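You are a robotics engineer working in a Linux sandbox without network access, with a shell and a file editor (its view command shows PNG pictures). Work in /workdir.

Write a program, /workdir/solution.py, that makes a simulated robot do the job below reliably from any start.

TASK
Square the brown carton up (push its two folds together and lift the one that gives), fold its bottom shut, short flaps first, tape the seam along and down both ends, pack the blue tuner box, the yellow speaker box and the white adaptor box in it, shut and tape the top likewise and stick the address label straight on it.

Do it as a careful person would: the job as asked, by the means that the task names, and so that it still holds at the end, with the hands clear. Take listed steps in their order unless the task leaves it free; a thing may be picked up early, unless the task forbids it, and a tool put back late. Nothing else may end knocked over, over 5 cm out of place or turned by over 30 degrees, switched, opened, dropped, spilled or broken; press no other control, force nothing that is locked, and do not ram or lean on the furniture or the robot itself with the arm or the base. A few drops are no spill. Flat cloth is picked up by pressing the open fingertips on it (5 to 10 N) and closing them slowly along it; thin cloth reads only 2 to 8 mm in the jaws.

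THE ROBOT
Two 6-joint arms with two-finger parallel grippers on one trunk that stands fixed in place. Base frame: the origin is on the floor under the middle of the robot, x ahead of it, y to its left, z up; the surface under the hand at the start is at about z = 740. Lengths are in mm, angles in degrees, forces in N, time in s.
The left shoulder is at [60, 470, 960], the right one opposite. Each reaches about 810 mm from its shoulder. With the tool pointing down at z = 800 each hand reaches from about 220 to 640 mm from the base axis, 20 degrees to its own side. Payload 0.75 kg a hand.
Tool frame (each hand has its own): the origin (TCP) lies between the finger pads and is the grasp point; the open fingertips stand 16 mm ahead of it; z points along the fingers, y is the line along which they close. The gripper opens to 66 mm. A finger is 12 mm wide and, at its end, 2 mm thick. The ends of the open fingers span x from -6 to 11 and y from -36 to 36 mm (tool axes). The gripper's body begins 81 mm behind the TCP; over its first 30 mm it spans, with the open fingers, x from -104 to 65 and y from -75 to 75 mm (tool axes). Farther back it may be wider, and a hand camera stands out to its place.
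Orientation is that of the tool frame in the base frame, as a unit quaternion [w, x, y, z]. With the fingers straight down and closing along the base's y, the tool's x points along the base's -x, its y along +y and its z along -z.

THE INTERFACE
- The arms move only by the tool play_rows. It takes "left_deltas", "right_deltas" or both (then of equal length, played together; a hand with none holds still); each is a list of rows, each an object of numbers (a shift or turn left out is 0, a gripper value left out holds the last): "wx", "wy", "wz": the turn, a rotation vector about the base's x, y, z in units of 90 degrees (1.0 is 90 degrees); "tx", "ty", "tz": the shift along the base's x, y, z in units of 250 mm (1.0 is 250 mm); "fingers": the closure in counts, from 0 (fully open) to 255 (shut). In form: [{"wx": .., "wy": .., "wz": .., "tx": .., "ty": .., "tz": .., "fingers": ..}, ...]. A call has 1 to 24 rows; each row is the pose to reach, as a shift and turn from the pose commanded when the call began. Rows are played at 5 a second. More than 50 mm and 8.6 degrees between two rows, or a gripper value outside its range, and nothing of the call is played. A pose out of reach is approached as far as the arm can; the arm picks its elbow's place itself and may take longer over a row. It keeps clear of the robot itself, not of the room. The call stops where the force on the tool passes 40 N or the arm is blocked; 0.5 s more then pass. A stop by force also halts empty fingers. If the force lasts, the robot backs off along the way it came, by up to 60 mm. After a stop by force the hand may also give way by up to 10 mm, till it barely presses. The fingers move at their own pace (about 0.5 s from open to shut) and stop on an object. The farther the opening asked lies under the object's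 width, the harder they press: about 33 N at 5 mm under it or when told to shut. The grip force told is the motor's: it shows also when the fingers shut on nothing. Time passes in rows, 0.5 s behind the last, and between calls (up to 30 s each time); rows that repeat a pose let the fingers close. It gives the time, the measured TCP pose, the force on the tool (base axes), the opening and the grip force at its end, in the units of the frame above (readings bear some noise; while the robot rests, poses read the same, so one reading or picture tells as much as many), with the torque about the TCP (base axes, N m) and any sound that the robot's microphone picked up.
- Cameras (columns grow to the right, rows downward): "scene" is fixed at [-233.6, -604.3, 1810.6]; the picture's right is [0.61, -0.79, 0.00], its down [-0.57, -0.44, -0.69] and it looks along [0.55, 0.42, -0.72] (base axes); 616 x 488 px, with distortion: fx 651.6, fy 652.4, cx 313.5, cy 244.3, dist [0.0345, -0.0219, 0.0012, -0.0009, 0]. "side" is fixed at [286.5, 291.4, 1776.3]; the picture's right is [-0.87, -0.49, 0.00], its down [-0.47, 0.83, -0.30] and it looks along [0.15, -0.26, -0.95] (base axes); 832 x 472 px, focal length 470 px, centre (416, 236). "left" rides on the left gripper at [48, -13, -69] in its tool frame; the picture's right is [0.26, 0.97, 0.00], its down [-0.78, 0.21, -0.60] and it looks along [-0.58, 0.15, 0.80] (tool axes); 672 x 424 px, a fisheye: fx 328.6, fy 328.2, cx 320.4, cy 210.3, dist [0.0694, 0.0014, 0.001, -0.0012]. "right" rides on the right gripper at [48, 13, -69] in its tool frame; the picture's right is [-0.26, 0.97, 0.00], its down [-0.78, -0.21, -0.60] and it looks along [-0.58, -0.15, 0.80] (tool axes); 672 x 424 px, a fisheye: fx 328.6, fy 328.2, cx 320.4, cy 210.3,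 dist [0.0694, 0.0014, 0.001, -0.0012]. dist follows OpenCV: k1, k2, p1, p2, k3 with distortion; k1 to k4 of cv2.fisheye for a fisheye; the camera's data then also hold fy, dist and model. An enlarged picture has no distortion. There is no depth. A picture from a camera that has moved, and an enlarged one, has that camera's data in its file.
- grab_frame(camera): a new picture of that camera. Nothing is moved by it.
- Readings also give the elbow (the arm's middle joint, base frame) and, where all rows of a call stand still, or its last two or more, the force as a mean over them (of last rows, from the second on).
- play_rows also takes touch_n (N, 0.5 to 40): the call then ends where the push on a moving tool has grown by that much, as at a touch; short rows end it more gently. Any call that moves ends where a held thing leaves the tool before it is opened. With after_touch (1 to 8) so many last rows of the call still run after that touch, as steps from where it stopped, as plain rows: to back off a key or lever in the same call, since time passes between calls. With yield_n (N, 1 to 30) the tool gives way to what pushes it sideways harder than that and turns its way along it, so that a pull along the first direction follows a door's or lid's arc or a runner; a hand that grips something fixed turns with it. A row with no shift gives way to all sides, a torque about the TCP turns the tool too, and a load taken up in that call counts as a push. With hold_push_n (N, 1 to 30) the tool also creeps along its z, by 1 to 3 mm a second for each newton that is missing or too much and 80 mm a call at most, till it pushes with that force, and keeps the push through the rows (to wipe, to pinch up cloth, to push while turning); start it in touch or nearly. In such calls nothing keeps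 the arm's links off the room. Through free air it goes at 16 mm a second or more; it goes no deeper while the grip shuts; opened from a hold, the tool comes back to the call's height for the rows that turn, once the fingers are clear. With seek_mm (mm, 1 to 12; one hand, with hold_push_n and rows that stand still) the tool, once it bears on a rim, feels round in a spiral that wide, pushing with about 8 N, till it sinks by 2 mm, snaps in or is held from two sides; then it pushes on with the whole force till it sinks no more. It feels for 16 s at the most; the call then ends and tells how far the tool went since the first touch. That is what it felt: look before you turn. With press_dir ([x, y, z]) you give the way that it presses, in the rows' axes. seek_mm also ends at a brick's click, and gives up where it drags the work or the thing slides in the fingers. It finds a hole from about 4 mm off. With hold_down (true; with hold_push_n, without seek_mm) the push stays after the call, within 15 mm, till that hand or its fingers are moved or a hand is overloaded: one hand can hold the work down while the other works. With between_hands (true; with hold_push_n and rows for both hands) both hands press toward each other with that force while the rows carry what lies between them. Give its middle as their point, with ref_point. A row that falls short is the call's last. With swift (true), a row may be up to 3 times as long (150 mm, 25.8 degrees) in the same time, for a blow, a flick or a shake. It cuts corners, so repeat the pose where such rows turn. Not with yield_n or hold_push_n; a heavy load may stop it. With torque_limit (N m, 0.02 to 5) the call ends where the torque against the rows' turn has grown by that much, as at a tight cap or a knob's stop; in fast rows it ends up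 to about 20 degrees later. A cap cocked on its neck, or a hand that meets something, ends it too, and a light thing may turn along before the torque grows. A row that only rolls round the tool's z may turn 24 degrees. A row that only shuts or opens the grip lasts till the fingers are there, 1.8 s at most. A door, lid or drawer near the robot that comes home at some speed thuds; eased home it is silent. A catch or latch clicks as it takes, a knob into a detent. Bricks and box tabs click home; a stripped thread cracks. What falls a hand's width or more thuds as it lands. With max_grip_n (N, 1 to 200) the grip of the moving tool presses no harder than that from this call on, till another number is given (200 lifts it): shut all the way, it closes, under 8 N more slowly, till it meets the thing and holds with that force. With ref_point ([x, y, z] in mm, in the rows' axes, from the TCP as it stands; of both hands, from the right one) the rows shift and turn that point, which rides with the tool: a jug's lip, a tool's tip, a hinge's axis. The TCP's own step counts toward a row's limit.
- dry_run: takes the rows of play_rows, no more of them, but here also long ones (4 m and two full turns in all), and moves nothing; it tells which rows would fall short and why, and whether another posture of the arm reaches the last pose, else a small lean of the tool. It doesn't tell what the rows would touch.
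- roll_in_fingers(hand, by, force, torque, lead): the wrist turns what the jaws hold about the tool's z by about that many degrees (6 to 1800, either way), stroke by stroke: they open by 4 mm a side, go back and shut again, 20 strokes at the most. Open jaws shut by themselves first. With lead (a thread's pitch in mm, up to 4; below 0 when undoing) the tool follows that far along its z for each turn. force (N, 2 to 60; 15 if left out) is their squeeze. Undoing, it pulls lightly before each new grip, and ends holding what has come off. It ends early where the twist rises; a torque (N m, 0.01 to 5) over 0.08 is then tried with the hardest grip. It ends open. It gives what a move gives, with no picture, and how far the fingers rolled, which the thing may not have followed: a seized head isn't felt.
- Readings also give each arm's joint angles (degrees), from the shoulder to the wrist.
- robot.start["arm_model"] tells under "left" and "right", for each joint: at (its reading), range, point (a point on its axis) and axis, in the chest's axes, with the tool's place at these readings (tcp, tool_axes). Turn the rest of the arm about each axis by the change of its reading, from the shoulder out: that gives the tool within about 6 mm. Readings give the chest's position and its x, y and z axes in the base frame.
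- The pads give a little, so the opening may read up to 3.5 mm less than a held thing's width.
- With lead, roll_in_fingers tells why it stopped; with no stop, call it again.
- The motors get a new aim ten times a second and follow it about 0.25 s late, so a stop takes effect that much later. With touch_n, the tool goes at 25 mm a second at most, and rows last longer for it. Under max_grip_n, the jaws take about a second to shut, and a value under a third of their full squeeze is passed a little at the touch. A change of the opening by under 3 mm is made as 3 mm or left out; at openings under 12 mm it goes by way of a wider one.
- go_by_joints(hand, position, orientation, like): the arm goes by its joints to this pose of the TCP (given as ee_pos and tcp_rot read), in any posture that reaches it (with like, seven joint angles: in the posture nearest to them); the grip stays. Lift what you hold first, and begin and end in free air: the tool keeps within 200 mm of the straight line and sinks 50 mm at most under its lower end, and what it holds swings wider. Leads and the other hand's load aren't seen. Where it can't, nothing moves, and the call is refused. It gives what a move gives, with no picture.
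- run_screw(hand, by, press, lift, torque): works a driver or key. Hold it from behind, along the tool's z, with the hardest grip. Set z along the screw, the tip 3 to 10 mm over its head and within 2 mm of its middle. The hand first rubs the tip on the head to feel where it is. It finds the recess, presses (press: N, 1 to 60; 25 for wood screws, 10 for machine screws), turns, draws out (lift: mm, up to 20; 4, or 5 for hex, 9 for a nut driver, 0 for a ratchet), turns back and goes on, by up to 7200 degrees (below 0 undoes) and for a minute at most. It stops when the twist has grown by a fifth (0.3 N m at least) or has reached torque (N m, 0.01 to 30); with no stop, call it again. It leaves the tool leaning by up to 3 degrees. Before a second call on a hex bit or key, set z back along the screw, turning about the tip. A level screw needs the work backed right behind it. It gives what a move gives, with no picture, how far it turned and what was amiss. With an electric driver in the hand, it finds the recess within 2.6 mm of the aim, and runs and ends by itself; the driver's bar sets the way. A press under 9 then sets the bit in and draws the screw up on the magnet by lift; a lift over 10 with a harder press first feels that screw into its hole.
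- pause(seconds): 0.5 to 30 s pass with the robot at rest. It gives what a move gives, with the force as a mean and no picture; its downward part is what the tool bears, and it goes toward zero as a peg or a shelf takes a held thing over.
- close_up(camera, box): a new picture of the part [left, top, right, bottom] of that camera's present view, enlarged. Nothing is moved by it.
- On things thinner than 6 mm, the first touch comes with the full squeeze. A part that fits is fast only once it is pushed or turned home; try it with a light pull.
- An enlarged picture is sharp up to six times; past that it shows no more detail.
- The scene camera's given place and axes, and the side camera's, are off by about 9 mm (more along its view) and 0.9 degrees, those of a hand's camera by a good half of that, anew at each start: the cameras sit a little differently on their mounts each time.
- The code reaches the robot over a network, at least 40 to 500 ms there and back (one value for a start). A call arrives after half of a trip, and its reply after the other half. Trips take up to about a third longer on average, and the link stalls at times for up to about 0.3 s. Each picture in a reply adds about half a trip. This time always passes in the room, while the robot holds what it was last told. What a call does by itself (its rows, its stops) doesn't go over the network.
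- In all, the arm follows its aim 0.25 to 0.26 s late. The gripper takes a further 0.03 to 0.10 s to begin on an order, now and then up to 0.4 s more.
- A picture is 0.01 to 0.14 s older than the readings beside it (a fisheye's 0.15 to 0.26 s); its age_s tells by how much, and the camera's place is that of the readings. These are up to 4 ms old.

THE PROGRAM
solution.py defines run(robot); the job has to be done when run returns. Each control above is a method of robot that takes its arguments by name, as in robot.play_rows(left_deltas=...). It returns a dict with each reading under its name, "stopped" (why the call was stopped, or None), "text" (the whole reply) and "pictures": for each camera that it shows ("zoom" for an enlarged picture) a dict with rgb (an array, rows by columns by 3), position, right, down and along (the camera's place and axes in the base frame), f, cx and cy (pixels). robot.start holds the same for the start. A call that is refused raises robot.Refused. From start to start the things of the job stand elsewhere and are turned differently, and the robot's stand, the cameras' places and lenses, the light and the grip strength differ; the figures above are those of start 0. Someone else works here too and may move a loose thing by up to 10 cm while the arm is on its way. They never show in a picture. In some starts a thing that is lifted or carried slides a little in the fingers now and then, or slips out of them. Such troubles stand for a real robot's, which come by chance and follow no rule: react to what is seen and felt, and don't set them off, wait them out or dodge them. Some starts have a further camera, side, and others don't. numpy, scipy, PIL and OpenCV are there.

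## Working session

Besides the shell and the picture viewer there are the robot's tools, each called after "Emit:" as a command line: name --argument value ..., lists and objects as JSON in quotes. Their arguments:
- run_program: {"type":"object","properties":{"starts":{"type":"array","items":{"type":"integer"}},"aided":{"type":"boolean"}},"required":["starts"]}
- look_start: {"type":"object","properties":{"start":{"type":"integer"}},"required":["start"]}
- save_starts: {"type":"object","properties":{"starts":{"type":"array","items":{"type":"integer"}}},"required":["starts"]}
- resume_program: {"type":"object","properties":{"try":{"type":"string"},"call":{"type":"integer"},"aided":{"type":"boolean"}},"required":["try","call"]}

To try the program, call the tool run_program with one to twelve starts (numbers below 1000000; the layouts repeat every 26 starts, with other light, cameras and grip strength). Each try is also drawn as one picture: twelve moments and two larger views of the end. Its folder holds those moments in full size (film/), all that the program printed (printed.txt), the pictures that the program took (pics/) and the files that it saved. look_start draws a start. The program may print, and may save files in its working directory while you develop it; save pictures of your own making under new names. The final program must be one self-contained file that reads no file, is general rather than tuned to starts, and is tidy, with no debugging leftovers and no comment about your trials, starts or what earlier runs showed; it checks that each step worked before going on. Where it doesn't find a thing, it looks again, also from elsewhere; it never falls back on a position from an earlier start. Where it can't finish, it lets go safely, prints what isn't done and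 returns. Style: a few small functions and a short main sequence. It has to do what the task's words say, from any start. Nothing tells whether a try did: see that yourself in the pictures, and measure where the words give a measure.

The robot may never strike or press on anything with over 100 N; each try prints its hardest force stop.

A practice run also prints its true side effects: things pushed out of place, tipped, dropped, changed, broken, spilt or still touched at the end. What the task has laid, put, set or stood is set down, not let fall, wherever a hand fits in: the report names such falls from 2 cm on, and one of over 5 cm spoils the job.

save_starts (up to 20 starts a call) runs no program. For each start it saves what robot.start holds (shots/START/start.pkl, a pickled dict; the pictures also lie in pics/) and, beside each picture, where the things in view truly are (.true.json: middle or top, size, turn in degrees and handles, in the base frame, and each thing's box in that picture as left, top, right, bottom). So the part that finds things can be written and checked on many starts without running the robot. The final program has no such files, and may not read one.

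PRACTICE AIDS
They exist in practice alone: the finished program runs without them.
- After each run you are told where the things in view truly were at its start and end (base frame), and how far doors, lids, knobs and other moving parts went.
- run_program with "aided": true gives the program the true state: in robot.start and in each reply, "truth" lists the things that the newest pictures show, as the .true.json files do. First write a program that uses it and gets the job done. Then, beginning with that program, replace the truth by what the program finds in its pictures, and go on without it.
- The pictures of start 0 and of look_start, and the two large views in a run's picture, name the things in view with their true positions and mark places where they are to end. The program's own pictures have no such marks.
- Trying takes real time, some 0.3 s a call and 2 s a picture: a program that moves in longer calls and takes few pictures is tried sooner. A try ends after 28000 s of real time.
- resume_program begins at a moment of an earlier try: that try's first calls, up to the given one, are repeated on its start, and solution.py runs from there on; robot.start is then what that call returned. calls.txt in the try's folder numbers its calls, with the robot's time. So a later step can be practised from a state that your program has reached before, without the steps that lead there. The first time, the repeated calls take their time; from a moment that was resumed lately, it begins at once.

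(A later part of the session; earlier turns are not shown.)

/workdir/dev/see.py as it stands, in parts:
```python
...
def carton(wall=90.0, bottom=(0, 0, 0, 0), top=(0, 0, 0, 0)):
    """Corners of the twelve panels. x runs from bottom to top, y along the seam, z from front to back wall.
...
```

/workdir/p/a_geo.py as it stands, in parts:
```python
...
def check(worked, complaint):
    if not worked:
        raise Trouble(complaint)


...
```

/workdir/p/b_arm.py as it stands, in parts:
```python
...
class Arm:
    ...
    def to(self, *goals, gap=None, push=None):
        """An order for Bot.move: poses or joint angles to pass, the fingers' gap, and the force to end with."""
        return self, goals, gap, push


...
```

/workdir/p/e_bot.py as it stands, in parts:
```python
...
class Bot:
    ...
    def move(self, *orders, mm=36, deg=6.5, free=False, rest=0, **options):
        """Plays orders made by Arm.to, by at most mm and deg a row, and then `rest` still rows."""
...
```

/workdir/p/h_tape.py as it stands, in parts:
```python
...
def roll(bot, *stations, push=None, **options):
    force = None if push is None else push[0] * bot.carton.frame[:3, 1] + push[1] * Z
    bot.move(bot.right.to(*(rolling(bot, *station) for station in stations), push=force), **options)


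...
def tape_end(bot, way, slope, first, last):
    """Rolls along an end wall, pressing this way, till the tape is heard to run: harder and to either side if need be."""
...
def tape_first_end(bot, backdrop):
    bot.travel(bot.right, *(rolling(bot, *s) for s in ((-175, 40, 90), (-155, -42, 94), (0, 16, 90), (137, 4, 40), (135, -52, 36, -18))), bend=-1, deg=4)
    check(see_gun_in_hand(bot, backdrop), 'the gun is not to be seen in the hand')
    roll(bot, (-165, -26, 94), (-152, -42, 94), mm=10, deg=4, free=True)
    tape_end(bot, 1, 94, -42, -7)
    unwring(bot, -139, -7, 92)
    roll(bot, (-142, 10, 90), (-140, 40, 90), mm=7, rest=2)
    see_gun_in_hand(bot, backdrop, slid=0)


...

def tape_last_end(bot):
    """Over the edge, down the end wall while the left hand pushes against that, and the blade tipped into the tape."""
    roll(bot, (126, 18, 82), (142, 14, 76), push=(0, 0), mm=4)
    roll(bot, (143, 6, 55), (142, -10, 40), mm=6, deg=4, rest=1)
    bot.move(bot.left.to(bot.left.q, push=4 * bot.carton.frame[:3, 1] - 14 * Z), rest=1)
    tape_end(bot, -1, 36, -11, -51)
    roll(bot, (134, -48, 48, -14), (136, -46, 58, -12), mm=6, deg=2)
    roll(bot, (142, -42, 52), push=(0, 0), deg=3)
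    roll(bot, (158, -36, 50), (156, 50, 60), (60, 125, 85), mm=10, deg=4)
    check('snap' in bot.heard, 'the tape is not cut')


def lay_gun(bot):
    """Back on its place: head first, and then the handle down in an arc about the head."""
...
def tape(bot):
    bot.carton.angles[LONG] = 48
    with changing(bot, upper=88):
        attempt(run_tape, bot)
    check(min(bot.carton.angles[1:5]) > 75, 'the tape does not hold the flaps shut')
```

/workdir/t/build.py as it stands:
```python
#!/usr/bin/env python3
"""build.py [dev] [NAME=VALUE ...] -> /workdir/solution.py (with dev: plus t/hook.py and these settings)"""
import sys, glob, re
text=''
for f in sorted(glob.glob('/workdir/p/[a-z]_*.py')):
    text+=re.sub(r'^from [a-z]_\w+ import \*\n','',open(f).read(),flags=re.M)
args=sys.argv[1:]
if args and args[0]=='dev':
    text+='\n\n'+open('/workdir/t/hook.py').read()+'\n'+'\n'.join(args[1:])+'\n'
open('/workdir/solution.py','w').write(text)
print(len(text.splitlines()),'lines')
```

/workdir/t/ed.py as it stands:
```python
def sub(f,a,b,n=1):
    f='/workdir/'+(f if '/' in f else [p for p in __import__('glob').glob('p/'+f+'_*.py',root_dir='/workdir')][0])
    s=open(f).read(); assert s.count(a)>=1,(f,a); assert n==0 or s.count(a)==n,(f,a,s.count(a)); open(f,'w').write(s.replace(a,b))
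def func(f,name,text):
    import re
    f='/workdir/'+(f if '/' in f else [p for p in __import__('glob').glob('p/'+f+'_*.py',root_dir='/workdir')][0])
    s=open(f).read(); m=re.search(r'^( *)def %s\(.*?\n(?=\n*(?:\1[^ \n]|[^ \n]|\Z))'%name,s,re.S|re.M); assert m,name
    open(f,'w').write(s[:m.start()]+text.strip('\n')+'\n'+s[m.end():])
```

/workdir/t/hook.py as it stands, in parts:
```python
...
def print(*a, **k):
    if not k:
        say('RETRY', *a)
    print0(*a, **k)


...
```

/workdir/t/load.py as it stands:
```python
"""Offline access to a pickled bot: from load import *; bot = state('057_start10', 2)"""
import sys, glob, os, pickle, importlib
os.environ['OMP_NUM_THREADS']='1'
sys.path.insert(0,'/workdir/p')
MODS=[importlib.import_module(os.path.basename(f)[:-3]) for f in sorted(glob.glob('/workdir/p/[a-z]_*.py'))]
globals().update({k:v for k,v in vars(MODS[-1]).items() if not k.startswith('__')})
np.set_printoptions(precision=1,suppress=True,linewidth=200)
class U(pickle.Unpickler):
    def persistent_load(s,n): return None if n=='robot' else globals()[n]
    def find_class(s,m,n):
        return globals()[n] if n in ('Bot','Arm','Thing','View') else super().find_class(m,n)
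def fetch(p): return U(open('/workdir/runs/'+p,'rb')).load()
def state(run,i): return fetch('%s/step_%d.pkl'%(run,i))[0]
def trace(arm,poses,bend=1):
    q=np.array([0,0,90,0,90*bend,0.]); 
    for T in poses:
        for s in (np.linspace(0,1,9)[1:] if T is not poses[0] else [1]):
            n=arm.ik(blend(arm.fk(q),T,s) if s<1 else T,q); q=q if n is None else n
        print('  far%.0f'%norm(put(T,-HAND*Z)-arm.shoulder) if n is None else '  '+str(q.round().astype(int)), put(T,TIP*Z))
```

```bash
cd /workdir; cat t/tabs2.py; cat t/ends.py; cat t/hook.py
```

```text
"""tabs2.py RUN... -> /tmp/m.png: end walls rectified, compact: bottom first/last end, top last end"""
import sys; sys.path.insert(0,'/workdir/t')
from load import *
def rect(v, frame, way):
    view = View.__new__(View); view.lens, view.frame = v['lens'], v['frame']
    u, w = np.meshgrid(np.arange(-40, 40, 1.), np.arange(-8, 112, 1.))
    P = put(frame, np.stack([u, u * 0 + way * 124, TOP - w], -1))
    facing = unit(view.frame[:3, 3] - put(frame, [0, way * 124, 20])) @ frame[:3, 1] * way
    px = view.project(view.local(P))
    return facing * sample(v['clear'].astype(np.float32), px).mean(), sample(v['rgb'], px)
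cells = []
for d in sorted(d for a in sys.argv[1:] for d in glob.glob('/workdir/runs/%s*' % a)):
    run = os.path.basename(d); steps = {int(l.split()[0]): int(l.split()[1]) for l in open(d + '/steps.txt')}
    finds = {int(f[-7:-4]): f for f in glob.glob(d + '/find_*.pkl')}
    row = []
    for a, b, ways in ((7, 8, (-1, 1)), (13, 15, (-1, 1))):
        fs = [fetch(run + '/find_%03d.pkl' % k) for k in sorted(finds) if a in steps and b in steps and steps[a] < k <= steps[b]]
        fs = [f for f in fs if f['after'].name == 'carton'][-2:]
        if a == 13 and os.path.exists(d + '/ends.pkl'): fs = [fetch(run + '/ends.pkl')]
        for way in ways:
            if not fs: row.append(np.zeros((120, 80, 3), np.uint8)); continue
            s, im = max((rect(v, f['after'].frame, way) for f in fs for v in f['views']), key=lambda e: e[0])
            im = im.astype(float); m = np.median(np.r_[im[20:, :8], im[20:, -8:]], (0, 1))
            im = np.clip(128 + 330 * np.log((im + 5) / (m + 5)), 0, 255).astype(np.uint8)
            for mm in range(0, 81, 20): im[8 + mm, :8] = 255
            row.append(im)
    im = np.hstack(row + [np.zeros((120, 8, 3), np.uint8)]); cv2.putText(im, run, (20, 116), 0, .4, (0, 255, 0)); cells.append(im)
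cells += [cells[0] * 0] * (-len(cells) % 4)
cv2.imwrite('/tmp/m.png', np.vstack([np.hstack(cells[i:i + 4]) for i in range(0, len(cells), 4)])[..., ::-1])
#!/usr/bin/env python3
"""ends.py RUN idx... -> /tmp/m.png : the peek after these steps for each start of a run"""
import sys, glob, os
from PIL import Image, ImageDraw
run, idx = sys.argv[1], [int(a) for a in sys.argv[2:]]
ds = sorted(glob.glob('/workdir/runs/%s*' % run))
W, H = 320, 240
cols = 4 if len(idx) < 3 else len(idx)
cells = []
for d in ds:
    ps = sorted(glob.glob(d + '/peek_*.jpg'))
    for i in idx:
        if i < len(ps):
            im = Image.open(ps[i]).convert('RGB'); w, h = im.size
            im = im.crop((w * .18, h * .15, w * .82, h * .85)).resize((W, H), Image.LANCZOS)
        else:
            im = Image.new('RGB', (W, H))
        ImageDraw.Draw(im).text((3, 3), '%s s%d' % (os.path.basename(d), i), fill=(0, 255, 0)); cells.append(im)
o = Image.new('RGB', (W * cols, H * -(-len(cells) // cols)))
for k, im in enumerate(cells):
    o.paste(im, (k % cols * W, k // cols * H))
o.save('/tmp/m.png'); print(o.size)
# ================================================================ development hook
import glob, os, pickle, traceback, time
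np.set_printoptions(precision=1, suppress=True, linewidth=250)
COUNT, LAST, TRIES, PEEK, SAVE = 99, 99, 4, True, True
G = globals()


def say(*a):
    with open('log.txt', 'a') as f:
        print(*a, file=f)


print0 = print
def print(*a, **k):
    if not k:
        say('RETRY', *a)
    print0(*a, **k)


def ints(v):
    return '[' + ' '.join('%d' % round(x) for x in v) + ']'


def where():
    names = [f.name for f in traceback.extract_stack() if f.filename == where.__code__.co_filename and f.lineno < where.__code__.co_firstlineno - 20]
    return '/'.join([n for n in names if n not in ('move', 'call', 'run', '<genexpr>', '<listcomp>', 'attempt', 'find', 'look_at', 'changing', '__exit__')][-2:])


class Spy:
    def __init__(self, robot):
        self.robot, self.Refused, self.start, self.calls, self.truth, self.time = robot, robot.Refused, robot.start, 0, {}, 0

    def __getattr__(self, name):
        def f(**kw):
            self.calls += 1
            r = getattr(self.robot, name)(**kw)
            self.time = r.get('time', self.time)
            if r.get('pictures'):
                self.truth.update({t['name']: t for t in r.get('truth', [])})
            else:
                self.truth, self.reply = {}, r
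            return r
        return f


call0 = Bot.call
def call(bot, control, arms, **kw):
    n, goals, note = len(bot.heard), [(a.goal(), a.push) for a in arms], ''
    try:
        call0(bot, control, arms, **kw)
    except Trouble as e:
        note = 'STOP ' + str(e)[:190]
        raise
    finally:
        for a, (T, push) in zip(arms, goals):
            e = between(T, a.at())
            say('  #%d t%.0f %s %s%s tip%s e%s%s gap%.1f/%.0f q%s%s %s %s' % (bot.robot.calls, bot.robot.time, where(), a.name[0], '' if control == 'play_rows' else ' ' + control,
                ints(put(a.at(), TIP * Z)), ints(e[:3]), ints(e[3:]), a.gap, getattr(bot.robot, 'reply', {}).get(a.name + '_grip_force', 0), ints(a.reading + a.offset), ' P' + ints(push) if np.any(push) else '', ','.join(h for h in bot.heard[n:] if h), note))
Bot.call = call


def carton_truth(bot):
    t, c = bot.robot.truth, bot.carton
    P = np.array([v['centre'] for n, v in t.items() if n.startswith('brown carton') and 'centre' in v and ('wall' in n or n == 'brown carton')] +
                 [v['pivot'] for n, v in t.items() if 'flap' in n])
    s = ' wall %s' % ([round(v['now'] if 'back' not in n else 180 - v['now']) for n, v in t.items() if 'wall' in n][:1])
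    for e in ('bottom', 'top'):
        s += ' ' + e[0] + ':' + ' '.join('%.0f' % t[k]['now'] if k in t else '-' for n in ('front', 'left', 'back', 'right') for k in ['brown carton %s %s flap' % (n, e)])
    if len(P) < 4:
        return s
    M = put(c.frame, [panel(i, c.angles[0])[:3, 3] * [1, 1, z] for i in range(4) for z in (1, 0, -1)])
    near = M[norm(P[:, None] - M, axis=2).argmin(1)]
    R = Rotation.align_vectors(P - P.mean(0), near - near.mean(0))[0]
    d = R.apply(c.place() - near.mean(0)) + P.mean(0) - c.place()
    return 'true-est %s rot %s res %.0f' % (ints(d), np.degrees(R.as_rotvec()), np.abs(R.apply(near - near.mean(0)) + P.mean(0) - P).max()) + s


def thing_truth(bot, thing):
    if thing.name == 'carton':
        return carton_truth(bot)
    for n, v in bot.robot.truth.items():
        if thing.name in n and 'feeder' not in n and 'centre' in v:
            return 'true-est %s yaw %.1f tilt %s' % (ints(v['centre'] - thing.place()), wrap(v['yaw'] + 90 * (thing.name == 'label') - yaw_of(thing.frame), 180), v['tilt'])
    return ''


def slim(view):
    return dict(arm=view.arm.name, lens=view.lens, frame=view.frame, rgb=view.rgb.round().astype(np.uint8), clear=view.clear > 0.5, cast=view.arm.cast, reading=view.reading)


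class Keeper(pickle.Pickler):
    def persistent_id(self, o):
        if isinstance(o, Spy):
            return 'robot'
        if callable(o) and G.get(getattr(o, '__name__', '')) is o and getattr(o, '__module__', '') == Spy.__module__:
            return o.__name__


def keep(name, what):
    with open(name, 'wb') as f:
        Keeper(f).dump(what)


def fetch(name, robot=None):
    u = type('U', (pickle.Unpickler,), {'persistent_load': lambda s, n: robot if n == 'robot' else G[n]})
    return u(open(name, 'rb')).load()


locate0 = locate
def locate(thing, views, span, turns, cell, *a, **k):
    r = locate0(thing, views, span, turns, cell, *a, **k)
    SHARES.append('%.2f' % r[2])
    LOCATED[:] = views
    return r
SHARES, LOCATED = [], []

find0 = Bot.find
def find(bot, thing, arms, *a, **k):
    before, t = copy.deepcopy(thing), time.process_time()
    SHARES.clear()
    try:
        return find0(bot, thing, arms, *a, **k)
    finally:
        e = between(before.frame, thing.frame)
        say('FIND #%d %s %s at %s yaw %.1f moved %s%s %s found %s cpu %.1f | %s' % (bot.robot.calls, where(), thing.name, ints(thing.place()), yaw_of(thing.frame), ints(e[:3]), ints(e[3:]),
            ints(thing.angles), ' '.join(SHARES), time.process_time() - t, thing_truth(bot, thing)))
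        if SAVE and len(LOCATED) < 5:
            keep('find_%03d.pkl' % bot.robot.calls, dict(before=before, after=thing, views=[slim(v) for v in LOCATED], options=k, truth=bot.robot.truth, where=where()))
Bot.find = find


def gun_truth(bot):
    g = bot.robot.truth.get('red tape gun')
    if not g:
        return None
    I = inv(bot.right.at())
    c, k = put(I, g['centre']), put(I, g['handles'][0])
    turn = lambda x: rz(x[1]) @ ry(-x[0]) @ rx(180)
    x = least_squares(lambda x: put(turn(x), unit([93.5, 17, 0])) - unit(c - k), [0, 0]).x
    T = pose(c) @ turn(x)
    say('GUN #%d %s tcp in gun %s droop %.1f twist %.1f roller %s (est %s)' % (bot.robot.calls, where(), inv(T)[:3, 3], *x, (T @ ROLLER)[:3, 3], (bot.right.grasp @ ROLLER)[:3, 3]))
    return T


see_gun0 = see_gun_in_hand
def see_gun_in_hand(bot, *a, **k):
    before = bot.right.grasp
    ok = see_gun0(bot, *a, **k)
    side, view = bot.look(bot.left), bot.look(bot.right)
    T = gun_truth(bot)
    if SAVE:
        keep('gun_%03d.pkl' % bot.robot.calls, dict(backdrop=slim(a[0]), view=slim(view), side=slim(side), tool=bot.right.at(), carton=bot.carton.frame, grasp=bot.right.grasp, truth=bot.robot.truth.get('red tape gun'), before=before, true=T, mount=bot.right.mount, gap=bot.right.gap, where=where()))
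    if T is not None:
        say('    roller in carton', put(inv(bot.carton.frame) @ bot.right.at() @ T @ ROLLER, NONE) - TOP * Z, ok, '%.2f' % FOUND[0], 'est droop %.1f tcp' % droop_of(bot.right.grasp), inv(bot.right.grasp)[:3, 3])
    return ok


fit0, FOUND = fit, [0]
def fit(*a, **k):
    r = fit0(*a, **k)
    FOUND[0] = r[1]
    return r


feel0 = feel_gun_in_hand
def feel_gun_in_hand(bot):
    before = bot.right.tip
    feel0(bot)
    say('FELT', bot.right.tip - before)


def peek(bot, p=None, mm=280):
    for cam in ('scene',):
        c = bot.cams[cam]
        v = np.array([c['right'], c['down'], c['along']]) @ ((bot.carton.place() if p is None else p) - c['position'])
        u, r = v[:2] / v[2] * c['f'] + [c['cx'], c['cy']], mm * c['f'] / v[2]
        h, w = c['shape'][:2]
        box = np.clip([u[0] - r, u[1] - .75 * r, u[0] + r, u[1] + .75 * r], 0, [w, h, w, h]).round().astype(int).tolist()
        try:
            rgb = bot.robot.close_up(camera=cam, box=box)['pictures']['zoom']['rgb']
            cv2.imwrite('peek_%03d.jpg' % bot.robot.calls, rgb[..., ::-1])
        except bot.robot.Refused:
            pass
    say('PEEK #%d %s %s' % (bot.robot.calls, where(), carton_truth(bot)))


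def resumed(robot):
    s = robot.start
    if s['time'] < 1:
        return Bot(robot), 0
    mine = np.r_[s['time'] / 5, s['left_joint angles'], s['right_joint angles']]
    known = [(np.abs(mine - np.array(l.split()[2:], float)).sum(), -os.path.getmtime(f), os.path.dirname(f), l.split()[0]) for f in glob.glob('/workdir/runs/*/steps.txt') for l in open(f)]
    off, _, folder, i = min(known)
    bot, robot.calls = fetch('%s/step_%s.pkl' % (folder, i), robot)
    bot.__dict__.setdefault('gun_place', None)
    for t in [*bot.things.values(), *bot.boxes]:
        t.__dict__.setdefault('usual_place', t.frame[:2, 3])
    say('RESUMED', folder, i, 'off %.2f' % off)
    return bot, int(i)


def run(robot):
    robot = Spy(robot)
    bot, first = resumed(robot)
    if not first:
        bot.cams = {n: dict({k: np.array(v) for k, v in p.items() if k != 'rgb'}, shape=p['rgb'].shape) for n, p in robot.start['pictures'].items()}
    for i, step in list(enumerate(STEPS))[first:min(LAST + 1, first + COUNT)]:
        say('== %d %s from call %d t %.0f' % (i, step.__name__, robot.calls, robot.time))
        try:
            attempt(step, bot, tries=TRIES)
        except Exception as e:
            say('FAILED', i, step.__name__, repr(e)[:200], '/'.join('%s:%d' % (f.name, f.lineno) for f in traceback.extract_tb(e.__traceback__)[1:]))
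            print('failed in', step.__name__, repr(e)[:100])
            if hasattr(bot, 'carton'):
                peek(bot)
            return
        if PEEK:
            peek(bot)
        r = robot.pause(seconds=0.5)
        keep('step_%d.pkl' % (i + 1), (bot, robot.calls))
        with open('steps.txt', 'a') as f:
            print(i + 1, robot.calls, r['time'] / 5, *r['left_joint angles'], *r['right_joint angles'], file=f)
    say('DONE t %.0f' % robot.time)
    if i == 14:
        with contextlib.suppress(Trouble):
            F = bot.carton.frame
            views = bot.look_at([bot.right], put(F, [0, -124, 0]), (70, 170, 230)) + bot.look_at([bot.left], put(F, [0, 124, 0]), (-170, 130, 250))
            keep('ends.pkl', dict(after=bot.carton, views=[slim(v) for v in views]))
```

```bash
cd /workdir; python3 t/tabs2.py 082_ 084_; python3 -c "
from PIL import Image
im=Image.open('/tmp/m.png'); print(im.size)"
```

```text
(1312, 600)
```

View /tmp/m.png

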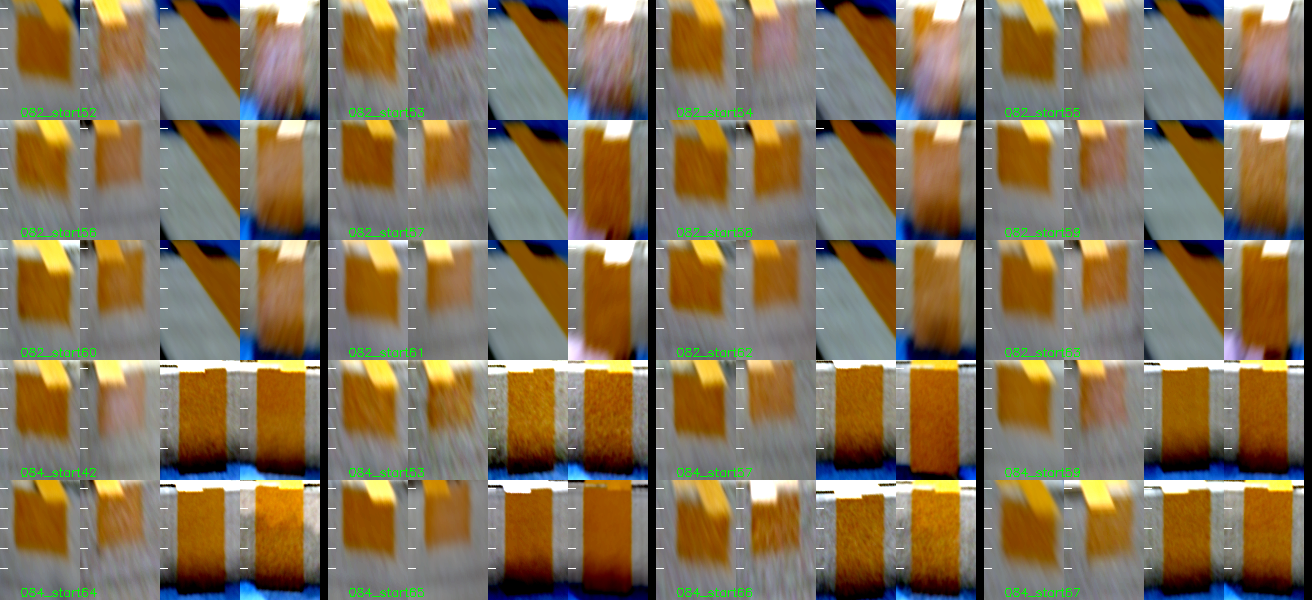

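```bash
cd /workdir; cp -r p p_bak_1510; python3 - <<'E'
import sys; sys.path.insert(0,'/workdir/t')
from ed import *
func('h','tape_last_end','''def tape_last_end(bot):
    """Over the edge, down the end wall while the left hand pushes against that, and the blade tipped into the tape.
    The top's strip ends sooner, where it meets the bottom's."""
    depth = 43 if bot.carton.angles[5] > 45 else 50
    roll(bot, (126, 18, 82), (142, 14, 76), push=(0, 0), mm=4)
    roll(bot, (143, 6, 55), (142, -10, 40), mm=6, deg=4, rest=1)
    bot.move(bot.left.to(bot.left.q, push=4 * bot.carton.frame[:3, 1] - 14 * Z), rest=1)
    tape_end(bot, -1, 38, -11, -depth)
    roll(bot, (134, 2 - depth, 48, -14), (136, 3 - depth, 58, -12), mm=6, deg=2)
    roll(bot, (142, 7 - depth, 52), push=(0, 0), deg=3)
    roll(bot, (158, 12 - depth, 50), (156, 50, 60), (60, 125, 85), mm=10, deg=4)
    check('snap' in bot.heard, 'the tape is not cut')
''')
sub('h','(135, -52, 36, -18)','(135, -51, 38, -18)')
E
grep -n "angles\[5\]\|angles\[5:\]\|\[5:" p/*.py; sed -n 1,75p p/d_things.py; python3 t/build.py dev TRIES=4; timeout 550 python3 t/fake.py -q 10 19 8 2>&1 | tail
```

```text
p/d_things.py:26:    wall, lower, blocks = angles[0], angles[5], []
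p/h_tape.py:187:    depth = 43 if bot.carton.angles[5] > 45 else 50
from c_see import *


# ---------------------------------------------------------------- the things of the job

TABLE, BOARD = 740.0, 748.0
LENGTH, WIDTH, HALF, FLAP, CARD = 240.0, 170.0, 50.7, 86.5, 4.0
FRONT, LEFT, BACK, RIGHT = range(4)
LONG, SHORT = [1 + FRONT, 1 + BACK], [1 + LEFT, 1 + RIGHT]
TOP = HALF + CARD / 2
LYING = ry(-90)


def panel(side, wall=90.0, angle=0.0):
    """The frame of an upper flap: on the middle of its crease, x out along the flap, z off its inner face.
    The carton's frame lies in its middle, with y along the seam and z up; `wall` is the angle at its left fold."""
    slant = np.array([sin(wall), -cos(wall), 0])
    way, middle = [(Y, -slant * WIDTH), (slant, Y * LENGTH), (-Y, slant * WIDTH), (-slant, -Y * LENGTH)][side]
    inward = np.cross(way, Z)
    crease = middle / 2 - inward * CARD / 2 + Z * (HALF - CARD * (side % 2))
    return pose(crease, np.column_stack([Z, -way, inward])) @ ry(-angle)


def carton_shape(angles):
    """Walls and flaps, from the wall angle, the four upper flaps' angles and the lower flaps' common one."""
    wall, lower, blocks = angles[0], angles[5], []
    for side, upper in enumerate(angles[1:5]):
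        width, half = (LENGTH, WIDTH)[side % 2], HALF - CARD * (side % 2)
        flap = block([FLAP / 2, 0, 0], [FLAP, width - 6, CARD])
        blocks += [put(panel(side, wall), block([-half, 0, 0], [2 * half, width, CARD])),
                   put(panel(side, wall, upper), flap), put(panel(side, wall, lower), flap) * [1, 1, -1]]
    return np.array(blocks)


def disc(centre, radius, height, parts=12):
    side = 2 * radius * np.tan(np.pi / 2 / parts)
    return [put(pose(centre) @ rz(180 * i / parts), block(NONE, [1.99 * radius, side, height])) for i in range(parts)]


class Thing:
    """Something of known shape and colour, and where it is thought to be."""

    def __init__(self, name, colours, shape, frame, angles=(), balls=((0, 0, 0, 10),)):
        self.name, self.colours, self.shape, self.frame = name, colours, shape, frame
        self.angles, self.balls, self.usual_place = np.array(angles, float), np.array(balls, float), frame[:2, 3]

    def blocks(self, angles=None):
        return self.shape(self.angles if angles is None else angles) if callable(self.shape) else np.array(self.shape)

    def solid(self):
        return put(self.frame, self.blocks())

    def place(self):
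        return self.frame[:3, 3]


def locate(thing, views, span, turns, cell, give=()):
    """Looks for a thing within `span` and these turns of where it is thought to be, its angles within `give`.
    Gives its frame, its angles and the share of its outline that was found."""
    likes = [view.like(*thing.colours) for view in views]
    start = search(views, likes, thing.blocks(), thing.frame, span, turns, cell)
    start = search(views, likes, thing.blocks(), start, 15, range(-6, 7, 3), 5)
    foot = thing.solid()[..., 2].min()

    def state(x):
        frame, blocks = moved(start, np.r_[x[:2], 0, 0, 0, x[2]]), thing.blocks(thing.angles + x[3:])
        return up(frame, foot - put(frame, blocks)[..., 2].min()), blocks

    def model(x):
        solid = put(*state(x))
        return [view.local(solid) for view in views]
    sigma = np.r_[10, 10, 5, np.maximum(give, 1e-3)]
    x, found = fit(views, likes, model, sigma, (20, 14, 9, 5, 3) if len(give) else (9, 5, 3), spacing=8 if len(give) else 4)
    return state(x)[0], thing.angles + x[3:], found

2003 lines
10 lane 117.0 calls 434 t 1305 cpu 11
19 lane 105.0 calls 433 t 1303 cpu 11
 8 lane 61.0 calls 429 t 1289 cpu 11
```

```bash
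cd /workdir; cat p/i_pack.py; grep -n "angles" p/f_carton.py p/g_flaps.py
```

```text
from h_tape import *


# ---------------------------------------------------------------- packing

FLOOR = -HALF + 1.5 * CARD
BERTHS = (55, 3, 12), (61, 43, 13), (-8, -2, 0)
BOX_GRIP = 24


def take_box(bot, box, grasp, over):
    """Beyond easy reach the hand leans outward. Its lower finger then comes down early and feels its way to the box's side."""
    left, top = bot.left, box.blocks()[0].max(0) * Z

    def plan(skew, turn):
        frame = box.frame @ rz(turn)
        outward = np.sign(frame[:3, 1] @ (box.place() - left.shoulder))
        pick = frame @ about(top, rx(outward * skew)) @ grasp
        inward = pose(-outward * skew * frame[:3, 1])
        return back(pick, 70), inward @ back(pick, 40), inward @ back(pick, 16), back(pick, 16), pick, inward @ inward @ up(pick, 3), inward @ inward @ up(pick, 65)
    turns = sorted((0, 180), key=lambda turn: apart(box.frame @ rz(turn) @ grasp, over)[1])
    above, before, *approach, pick, off, lifted = easiest((plan(*each) for each in itertools.product((0, 6, 12), turns)), left.ease, 9)
    bot.travel(left, above, pick, gap=OPEN)
    bot.move(left.to(before), free=True)
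    bot.confirm(box, left, offsets=CLOSE, enough=0.45)
    bot.move(left.to(*approach, pick), mm=7)
    check(near(left.at(), pick, 11, 7), 'the fingers do not get round the %s' % box.name)
    bot.grip([left], 0, max_grip_n=BOX_GRIP)
    bot.grip([left], 0)
    check(30 < left.gap < 60, 'the %s is not in the fingers' % box.name)
    left.take(box, inv(grasp), 0.15)
    bot.move(left.to(off, lifted), mm=8)


def release_box(bot, *way_out):
    left = bot.left
    bot.grip([left], min(left.gap + 10, OPEN))
    left.take(None)
    bot.move(left.to(*way_out), mm=14, max_grip_n=200)


def pack_box(bot, box, berth):
    """Lays a box crosswise in the carton. A berth is its place along the seam, its height over the floor and its tilt."""
    if box.name not in bot.things:
        return
    left, frame, (along, height, tilt) = bot.left, bot.carton.frame, berth
    _, width, thickness = np.ptp(box.blocks()[0], axis=0)
    grasp = hand([28, 0, thickness / 2 - 18], 0, 25)
    over = frame @ shift(0, 25, FLOOR + 195) @ grasp
    mouth = frame @ shift(0, along - tilt / 2, FLOOR + 125) @ rx(tilt) @ grasp
    rest = frame @ shift(0, along, FLOOR + height + (thickness + width * sin(tilt)) / 2) @ rx(tilt) @ grasp
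    bot.find(box, [left], offsets=CLOSE, enough=0.45)
    try:
        take_box(bot, box, grasp, over)
        bot.travel(left, over, mouth, rest, mm=25)
        bot.confirm(bot.carton, bot.right, give=(1, 1, 1, 1, 1, 0))
        bot.move(left.to(mouth), mm=12, free=True)
        bot.move(left.to(rest), mm=8)
        del bot.things[box.name]
        release_box(bot, mouth, over)
    except Trouble:
        bot.withdraw(left)
        if left.holds:
            bot.travel(left, up(left.taken_at, 65), left.taken_at, mm=25)
            bot.move(left.to(left.taken_at), mm=8)
            release_box(bot, back(left.taken_at, 70))
        elif np.all(np.abs(put(inv(frame), box.place())[:2]) < [WIDTH / 2, LENGTH / 2]):
            bot.things.pop(box.name, None)
        raise


def pack(bot):
    see_carton(bot)
    bring(bot, shift(395, max(-15, in_lane(bot, 395, -10, 165)[1, 3])), 8)
    for box, berth in zip(bot.boxes, BERTHS):
        attempt(pack_box, bot, box, berth)
    see_carton(bot)


# ---------------------------------------------------------------- labelling

def by_edge(frame, x, z, pitch):
    """The right fingers, one above the other, at the label's near end."""
    return frame @ shift(x, 0, z) @ ry(pitch) @ hand(NONE, -23, 90, 90)


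def peel_label(bot):
    right, label = bot.right, bot.label
    bot.find(label, [right], offsets=CLOSE)
    bot.things['feeder'].frame = label.frame
    above, before, pick, *away = (by_edge(label.frame, *station) for station in (
        (-90, 40, 35), (-70, 0, 38), (-41, 0, 38), (-46, 20, 36), (-51, 55, 32), (-90, 110, 26)))
    bot.travel(right, above, before, pick, gap=27)
    bot.move(right.to(before), mm=12, free=True)
    bot.move(right.to(pick), mm=6)
    bot.grip([right], 0)
    bot.move(right.to(*away), mm=8)


def press_label(bot, spot):
    """The right hand lowers the label's far end on the carton; the left one holds that down, and then dabs the rest on."""
    left, right = bot.arms

    def dab(x, z):
        return spot @ hand([x, 0, z], 180, 43)
    bot.travel(left, dab(110, 110), dab(40, 0), dab(-40, 0), gap=40)
    bot.travel(right, by_edge(spot, -15, 130, 25), by_edge(spot, -33, 10, 40))
    bot.move(right.to(by_edge(spot, -15, 70, 25)), mm=15, free=True)
    bot.move(right.to(by_edge(spot, -23, 45, 27), by_edge(spot, -30, 25, 32), by_edge(spot, -33, 10, 40)), mm=5)
    bot.move(left.to(dab(35, 25)), free=True)
    bot.move(left.to(dab(35, 0), push=-8 * Z), mm=5, rest=1)
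    bot.grip([right], 12)
    bot.move(right.to(by_edge(spot, -62, 12, 40), by_edge(spot, -90, 25, 40)), mm=5)
    bot.move(right.to(by_edge(spot, -130, 110, 40)), free=True)
    for last, x in ((35, 0), (0, -38)):
        bot.move(left.to(dab(last, 14), dab(x, 14), push=NONE), mm=10)
        bot.move(left.to(dab(x, 0), push=-8 * Z), mm=5, rest=1)
    bot.move(left.to(dab(-38, 30), dab(20, 100), push=NONE), mm=12)


def stick_label(bot):
    stuck = copy.copy(bot.label)
    with changing(bot):
        peel_label(bot)
        press_label(bot, bot.carton.frame @ level(-45, 0, TOP, 90))
    spot = stuck.frame = bot.carton.frame @ level(-45, 0, TOP, 90)
    bot.find(stuck, bot.arms)
    check(near(stuck.frame, spot, 50, 8), 'the label is not straight on the carton')


# ---------------------------------------------------------------- the job

STEPS = (survey, pop, stand_up, square, fold_bottom_short_flaps, fold_bottom_long_flaps, tape, turn_back, lay_down, set_upright,
         pack, fold_top_short_flaps, fold_top_long_flaps, tape, stick_label)


def run(robot):
    bot = Bot(robot)
    for done, step in enumerate(STEPS):
        try:
            attempt(step, bot, tries=4)
        except Trouble as trouble:
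            for arm in bot.arms:
                bot.withdraw(arm)
            print('Stopped: %s. Not done: %s.' % (trouble, ', '.join(each.__name__.replace('_', ' ') for each in STEPS[done:])))
            return
    print('The carton is packed, taped and labelled.')
p/f_carton.py:52:def resting(bot, frame, height=0.0, angles=None):
p/f_carton.py:54:    return up(frame, TABLE + height - put(frame, bot.carton.blocks(angles))[..., 2].min())
p/f_carton.py:60:    carton.angles[0] = carton.angles[0] if wall is None else wall
p/f_carton.py:61:    carton.angles[1:5] = carton.angles[1:5] if upper is None else upper
p/f_carton.py:71:    angles = bot.carton.angles.copy()
p/f_carton.py:74:        bot.carton.angles = angles
p/f_carton.py:177:        if carton.angles[0] > 12:
p/f_carton.py:187:    check(carton.angles[0] > 12, 'the folds do not give')
p/f_carton.py:204:    wall = carton.angles[0] + 10
p/f_carton.py:210:        pick, grasp = carton.frame @ panel(BACK, carton.angles[0]) @ about(spot, ry(27)) @ pinch, panel(BACK, wall) @ pinch
p/f_carton.py:229:    start, first = bot.carton.frame, bot.carton.angles[0]
p/f_carton.py:260:    if carton.angles[0] < 52:
p/f_carton.py:262:    if 52 <= carton.angles[0] < 82:
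p/f_carton.py:264:    if carton.angles[0] > 94:
p/f_carton.py:266:    check(80 < carton.angles[0] < 96, 'the carton is not square')
p/g_flaps.py:30:    if bot.carton.angles[1 + FRONT] < 20:
p/g_flaps.py:94:    carton.frame, carton.angles = carton.frame @ ry(180), np.array([180 - carton.angles[0], 0, 0, 0, 0, 90])
p/g_flaps.py:112:def pokes(frame, side, angles):
p/g_flaps.py:113:    return [poke(frame, side, angle, np.interp(angle, (45, 90), (68, 60))) for angle in angles]
p/g_flaps.py:149:    if min(carton.angles[SHORT]) < 30:
p/g_flaps.py:152:    check(min(carton.angles[SHORT]) > 30, 'the short flaps are not folded')
p/g_flaps.py:155:    check(carton.angles[1 + RIGHT] > 78, 'the short flaps do not stay down')
p/g_flaps.py:178:    bot.carton.angles[1:5] = 88
p/g_flaps.py:183:    bot.carton.angles[LONG] = 0
p/g_flaps.py:185:    check(min(bot.carton.angles[LONG]) > 75, 'the long flaps are not shut')
p/g_flaps.py:192:    check(min(bot.carton.angles[LONG]) > 30, 'the long flaps are not folded')
p/g_flaps.py:211:        bot.carton.angles[1:5] = 88, 90, 0, 90
p/g_flaps.py:215:        bot.carton.angles[1 + BACK] = 48
```

Emit:
run_program --starts '[53,57,68,69,70,71,72,73,74,75,76,77]' --aided true

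```text
start 53: the program ran to its end; ended at 1550 s after 586 calls; force stops 0; side effects: none; picture: runs/085_start53/film.png
truly, at the start (base frame, mm): blue tuner box middle [572.0, 380.0, 768.0], turned -86.0 degrees; brown carton inside top [422.0, 125.0, 829.0], turned -90.0 degrees; yellow speaker box middle [477.0, 380.0, 766.0], turned -90.0 degrees; white adaptor box middle [377.0, 380.0, 772.0], turned -93.0 degrees; address label middle [537.0, -265.0, 823.0], turned -90.0 degrees; brown carton back bottom flap middle [373.0, -45.0, 752.0], turned to 0.1 degrees (shut 90.0, open 0.0); order board middle [467.0, 380.0, 744.0], turned -90.0 degrees; brown carton back wall middle [467.0, -45.0, 752.0], turned to 178.0 degrees (shut 90.0, open 0.0); brown carton front bottom flap middle [373.0, 125.0, 742.0], turned to -0.0 degrees (shut 90.0, open 0.0); brown carton left bottom flap middle [377.0, 160.0, 749.0], turned to 0.1 degrees (shut 90.0, open 0.0); brown carton left wall middle [467.0, 160.0, 749.0], turned to 2.0 degrees (shut 90.0, open 0.0); brown carton back top flap middle [561.0, -45.0, 752.0], turned to 0.1 degrees (shut 90.0, open 0.0); brown carton left top flap middle [557.0, 160.0, 749.0], turned to 0.1 degrees (shut 90.0, open 0.0); brown carton front top flap middle [561.0, 125.0, 742.0], turned to -0.0 degrees (shut 90.0, open 0.0); label feeder middle [563.0, -265.0, 785.0], turned -90.0 degrees; packing board middle [467.0, -320.0, 744.0], turned -90.0 degrees
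truly, at the end (base frame, mm): brown carton middle [446.0, 40.0, 792.0], turned -34.0 degrees; blue tuner box middle [352.0, -4.0, 767.0], turned 52.0 degrees; brown carton inside top [397.0, -31.0, 748.0], turned -34.0 degrees; yellow speaker box middle [347.0, 2.0, 805.0], turned -126.0 degrees; white adaptor box middle [406.0, -39.0, 769.0], turned -123.0 degrees; address label middle [368.0, -64.0, 845.0], turned 54.0 degrees; label feeder middle [564.0, -265.0, 785.0], turned -90.0 degrees; brown carton right top flap middle [464.0, -79.0, 834.0], turned to 96.9 degrees (shut 90.0, open 0.0); brown carton right wall middle [500.0, -102.0, 792.0], turned to 87.7 degrees (shut 90.0, open 0.0); brown carton back top flap middle [378.0, -71.0, 843.0], turned to 90.2 degrees (shut 90.0, open 0.0); brown carton left top flap middle [336.0, 12.0, 839.0], turned to 89.9 degrees (shut 90.0, open 0.0); brown carton left wall middle [299.0, 35.0, 792.0], turned to 87.7 degrees (shut 90.0, open 0.0); packing board middle [467.0, -320.0, 744.0], turned -90.0 degrees; red tape gun middle [458.0, -393.0, 777.0], turned 0.0 degrees; brown carton front top flap middle [422.0, 4.0, 843.0], turned to 90.2 degrees (shut 90.0, open 0.0); brown carton back wall middle [354.0, -107.0, 792.0], turned to 92.3 degrees (shut 90.0, open 0.0)
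truly, parts that move: brown carton back bottom flap turns from 90 (shut) to 0 (open) degrees: 0.1 at the start, -10.3 to 90.4 on the way, 90 at the end; brown carton back wall turns from 90 (shut) to 0 (open) degrees: 178 at the start, 45 to 178 on the way, 92.3 at the end; brown carton front bottom flap turns from 90 (shut) to 0 (open) degrees: -0 at the start, -2.7 to 90.4 on the way, 90 at the end; brown carton left bottom flap turns from 90 (shut) to 0 (open) degrees: 0.1 at the start, 0 to 162.6 on the way, 89.7 at the end; brown carton left wall turns from 90 (shut) to 0 (open) degrees: 2 at the start, 2 to 135 on the way, 87.7 at the end; brown carton back top flap turns from 90 (shut) to 0 (open) degrees: 0.1 at the start, -2.3 to 90.4 on the way, 90.2 at the end; brown carton left top flap turns from 90 (shut) to 0 (open) degrees: 0.1 at the start, -1.2 to 100.6 on the way, 89.9 at the end; brown carton front top flap turns from 90 (shut) to 0 (open) degrees: -0 at the start, -1.5 to 90.3 on the way, 90.2 at the end

start 57: the program ran to its end; ended at 1406 s after 589 calls; force stops 0; side effects: none; picture: runs/085_start57/film.png
truly, at the start (base frame, mm): blue tuner box middle [480.0, 423.0, 768.0], turned 4.0 degrees; brown carton inside top [428.0, -32.0, 829.0], turned -101.0 degrees; yellow speaker box middle [482.0, 328.0, 766.0], turned 1.0 degrees; white adaptor box middle [483.0, 228.0, 772.0], turned -2.0 degrees; address label middle [597.0, -410.0, 823.0], turned -90.0 degrees; red tape gun middle [516.0, -537.0, 777.0], turned 0.0 degrees; blue lead plug middle [603.0, -758.0, 752.0], turned -4.0 degrees; grey lead plug middle [633.0, -703.0, 752.0], turned -2.0 degrees; packing board middle [527.0, -465.0, 744.0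], turned -90.0 degrees; brown carton left bottom flap middle [390.0, 11.0, 749.0], turned to 0.1 degrees (shut 90.0, open 0.0); white lead plug middle [646.0, -643.0, 752.0], turned 0.0 degrees; brown carton front bottom flap middle [380.0, -23.0, 742.0], turned to 0.1 degrees (shut 90.0, open 0.0); brown carton left wall middle [478.0, -7.0, 749.0], turned to 2.0 degrees (shut 90.0, open 0.0); order board middle [482.0, 318.0, 744.0], turned 1.0 degrees; label feeder middle [623.0, -410.0, 785.0], turned -90.0 degrees; grey lead middle [740.0, -703.0, 751.0]
truly, at the end (base frame, mm): brown carton middle [448.0, 29.0, 792.0], turned -35.0 degrees; blue tuner box middle [354.0, -10.0, 767.0], turned 55.0 degrees; brown carton inside top [398.0, -42.0, 748.0], turned -35.0 degrees; yellow speaker box middle [345.0, -8.0, 805.0], turned 52.0 degrees; white adaptor box middle [406.0, -50.0, 767.0], turned 57.0 degrees; address label middle [367.0, -77.0, 845.0], turned 56.0 degrees; brown carton right top flap middle [464.0, -90.0, 839.0], turned to 89.9 degrees (shut 90.0, open 0.0); brown carton right wall middle [500.0, -114.0, 792.0], turned to 87.8 degrees (shut 90.0, open 0.0); brown carton left top flap middle [337.0, 3.0, 839.0], turned to 89.9 degrees (shut 90.0, open 0.0); brown carton left wall middle [301.0, 27.0, 792.0], turned to 87.8 degrees (shut 90.0, open 0.0); brown carton back top flap middle [378.0, -81.0, 843.0], turned to 90.2 degrees (shut 90.0, open 0.0); label feeder middle [623.0, -410.0, 785.0], turned -90.0 degrees; brown carton back wall middle [353.0, -116.0, 792.0], turned to 92.2 degrees (shut 90.0, open 0.0); brown carton front top flap middle [423.0, -6.0, 843.0], turned to 90.2 degrees (shut 90.0, open 0.0); brown carton back bottom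 flap middle [378.0, -81.0, 742.0], turned to 90.0 degrees (shut 90.0, open 0.0); brown carton left bottom flap middle [337.0, 3.0, 745.0], turned to 89.7 degrees (shut 90.0, open 0.0)
truly, parts that move: brown carton left bottom flap turns from 90 (shut) to 0 (open) degrees: 0.1 at the start, -0.4 to 163.3 on the way, 89.7 at the end; brown carton front bottom flap turns from 90 (shut) to 0 (open) degrees: 0.1 at the start, -2.5 to 90.4 on the way, 90 at the end; brown carton left wall turns from 90 (shut) to 0 (open) degrees: 2 at the start, 2 to 135 on the way, 87.8 at the end; brown carton right bottom flap turns from 90 (shut) to 0 (open) degrees: -0 at the start, -0 to 164.9 on the way, 89.7 at the end; brown carton back bottom flap turns from 90 (shut) to 0 (open) degrees: 0 at the start, -8.6 to 90.4 on the way, 90 at the end; brown carton right wall turns from 90 (shut) to 0 (open) degrees: 2 at the start, 2 to 135 on the way, 87.8 at the end; brown carton back wall turns from 90 (shut) to 0 (open) degrees: 178 at the start, 45 to 178 on the way, 92.2 at the end; brown carton right top flap turns from 90 (shut) to 0 (open) degrees: 0.4 at the start, 0.4 to 162.6 on the way, 89.9 at the end
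pack_box again: the yellow speaker box has been moved

start 68: the program ran to its end; ended at 1440 s after 580 calls; force stops 0; side effects: none; picture: runs/085_start68/film.png
truly, at the start (base frame, mm): brown carton middle [463.0, -40.0, 743.0], turned -78.0 degrees; blue tuner box middle [580.0, 267.0, 768.0], turned -86.0 degrees; brown carton inside top [420.0, -49.0, 830.0], turned -78.0 degrees; yellow speaker box middle [485.0, 267.0, 766.0], turned -89.0 degrees; white adaptor box middle [385.0, 266.0, 772.0], turned -93.0 degrees; address label middle [569.0, -408.0, 823.0], turned -95.0 degrees; order board middle [475.0, 267.0, 744.0], turned -90.0 degrees; brown carton front bottom flap middle [371.0, -59.0, 743.0], turned to -0.0 degrees (shut 90.0, open 0.0); brown carton left bottom flap middle [368.0, -24.0, 750.0], turned to 0.0 degrees (shut 90.0, open 0.0); brown carton left wall middle [456.0, -6.0, 749.0], turned to 2.0 degrees (shut 90.0, open 0.0); brown carton back bottom flap middle [406.0, -226.0, 754.0], turned to 0.0 degrees (shut 90.0, open 0.0); brown carton left top flap middle [544.0, 12.0, 749.0], turned to 0.1 degrees (shut 90.0, open 0.0); brown carton back wall middle [498.0, -207.0, 753.0], turned to 178.0 degrees (shut 90.0, open 0.0); brown carton front top flap middle [555.0, -21.0, 742.0], turned to 0.2 degrees (shut 90.0, open 0.0); brown carton back top flap middle [589.0, -187.0, 753.0], turned to 0.0 degrees (shut 90.0, open 0.0)
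truly, at the end (base frame, mm): brown carton middle [447.0, 42.0, 792.0], turned -34.0 degrees; blue tuner box middle [356.0, -1.0, 767.0], turned 54.0 degrees; brown carton inside top [398.0, -30.0, 748.0], turned -34.0 degrees; yellow speaker box middle [347.0, 6.0, 805.0], turned 55.0 degrees; white adaptor box middle [408.0, -37.0, 767.0], turned -122.0 degrees; address label middle [368.0, -71.0, 845.0], turned 57.0 degrees; brown carton right top flap middle [465.0, -77.0, 839.0], turned to 90.4 degrees (shut 90.0, open 0.0); brown carton right wall middle [501.0, -101.0, 792.0], turned to 87.8 degrees (shut 90.0, open 0.0); brown carton left top flap middle [337.0, 14.0, 839.0], turned to 89.9 degrees (shut 90.0, open 0.0); brown carton left wall middle [300.0, 37.0, 792.0], turned to 87.8 degrees (shut 90.0, open 0.0); brown carton back top flap middle [379.0, -69.0, 843.0], turned to 90.2 degrees (shut 90.0, open 0.0); label feeder middle [595.0, -411.0, 785.0], turned -95.0 degrees; brown carton back wall middle [354.0, -105.0, 792.0], turned to 92.2 degrees (shut 90.0, open 0.0); brown carton front top flap middle [423.0, 6.0, 843.0], turned to 90.2 degrees (shut 90.0, open 0.0); brown carton left bottom flap middle [337.0, 14.0, 745.0], turned to 89.7 degrees (shut 90.0, open 0.0); brown carton back bottom flap middle [379.0, -69.0, 742.0], turned to 90.0 degrees (shut 90.0, open 0.0)
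truly, parts that move: brown carton front bottom flap turns from 90 (shut) to 0 (open) degrees: -0 at the start, -2.5 to 90.4 on the way, 90 at the end; brown carton left bottom flap turns from 90 (shut) to 0 (open) degrees: 0 at the start, 0 to 164.4 on the way, 89.7 at the end; brown carton left wall turns from 90 (shut) to 0 (open) degrees: 2 at the start, 2 to 135 on the way, 87.8 at the end; brown carton back bottom flap turns from 90 (shut) to 0 (open) degrees: 0 at the start, -10.7 to 90.4 on the way, 90 at the end; brown carton left top flap turns from 90 (shut) to 0 (open) degrees: 0.1 at the start, -1.2 to 100.8 on the way, 89.9 at the end; brown carton back wall turns from 90 (shut) to 0 (open) degrees: 178 at the start, 45 to 178 on the way, 92.2 at the end; brown carton front top flap turns from 90 (shut) to 0 (open) degrees: 0.2 at the start, -1.5 to 90.3 on the way, 90.2 at the end; brown carton back top flap turns from 90 (shut) to 0 (open) degrees: 0 at the start, -1.9 to 90.3 on the way, 90.2 at the end

start 69: the program ran to its end; ended at 1265 s after 569 calls; force stops 0; side effects: none; picture: runs/085_start69/film.png
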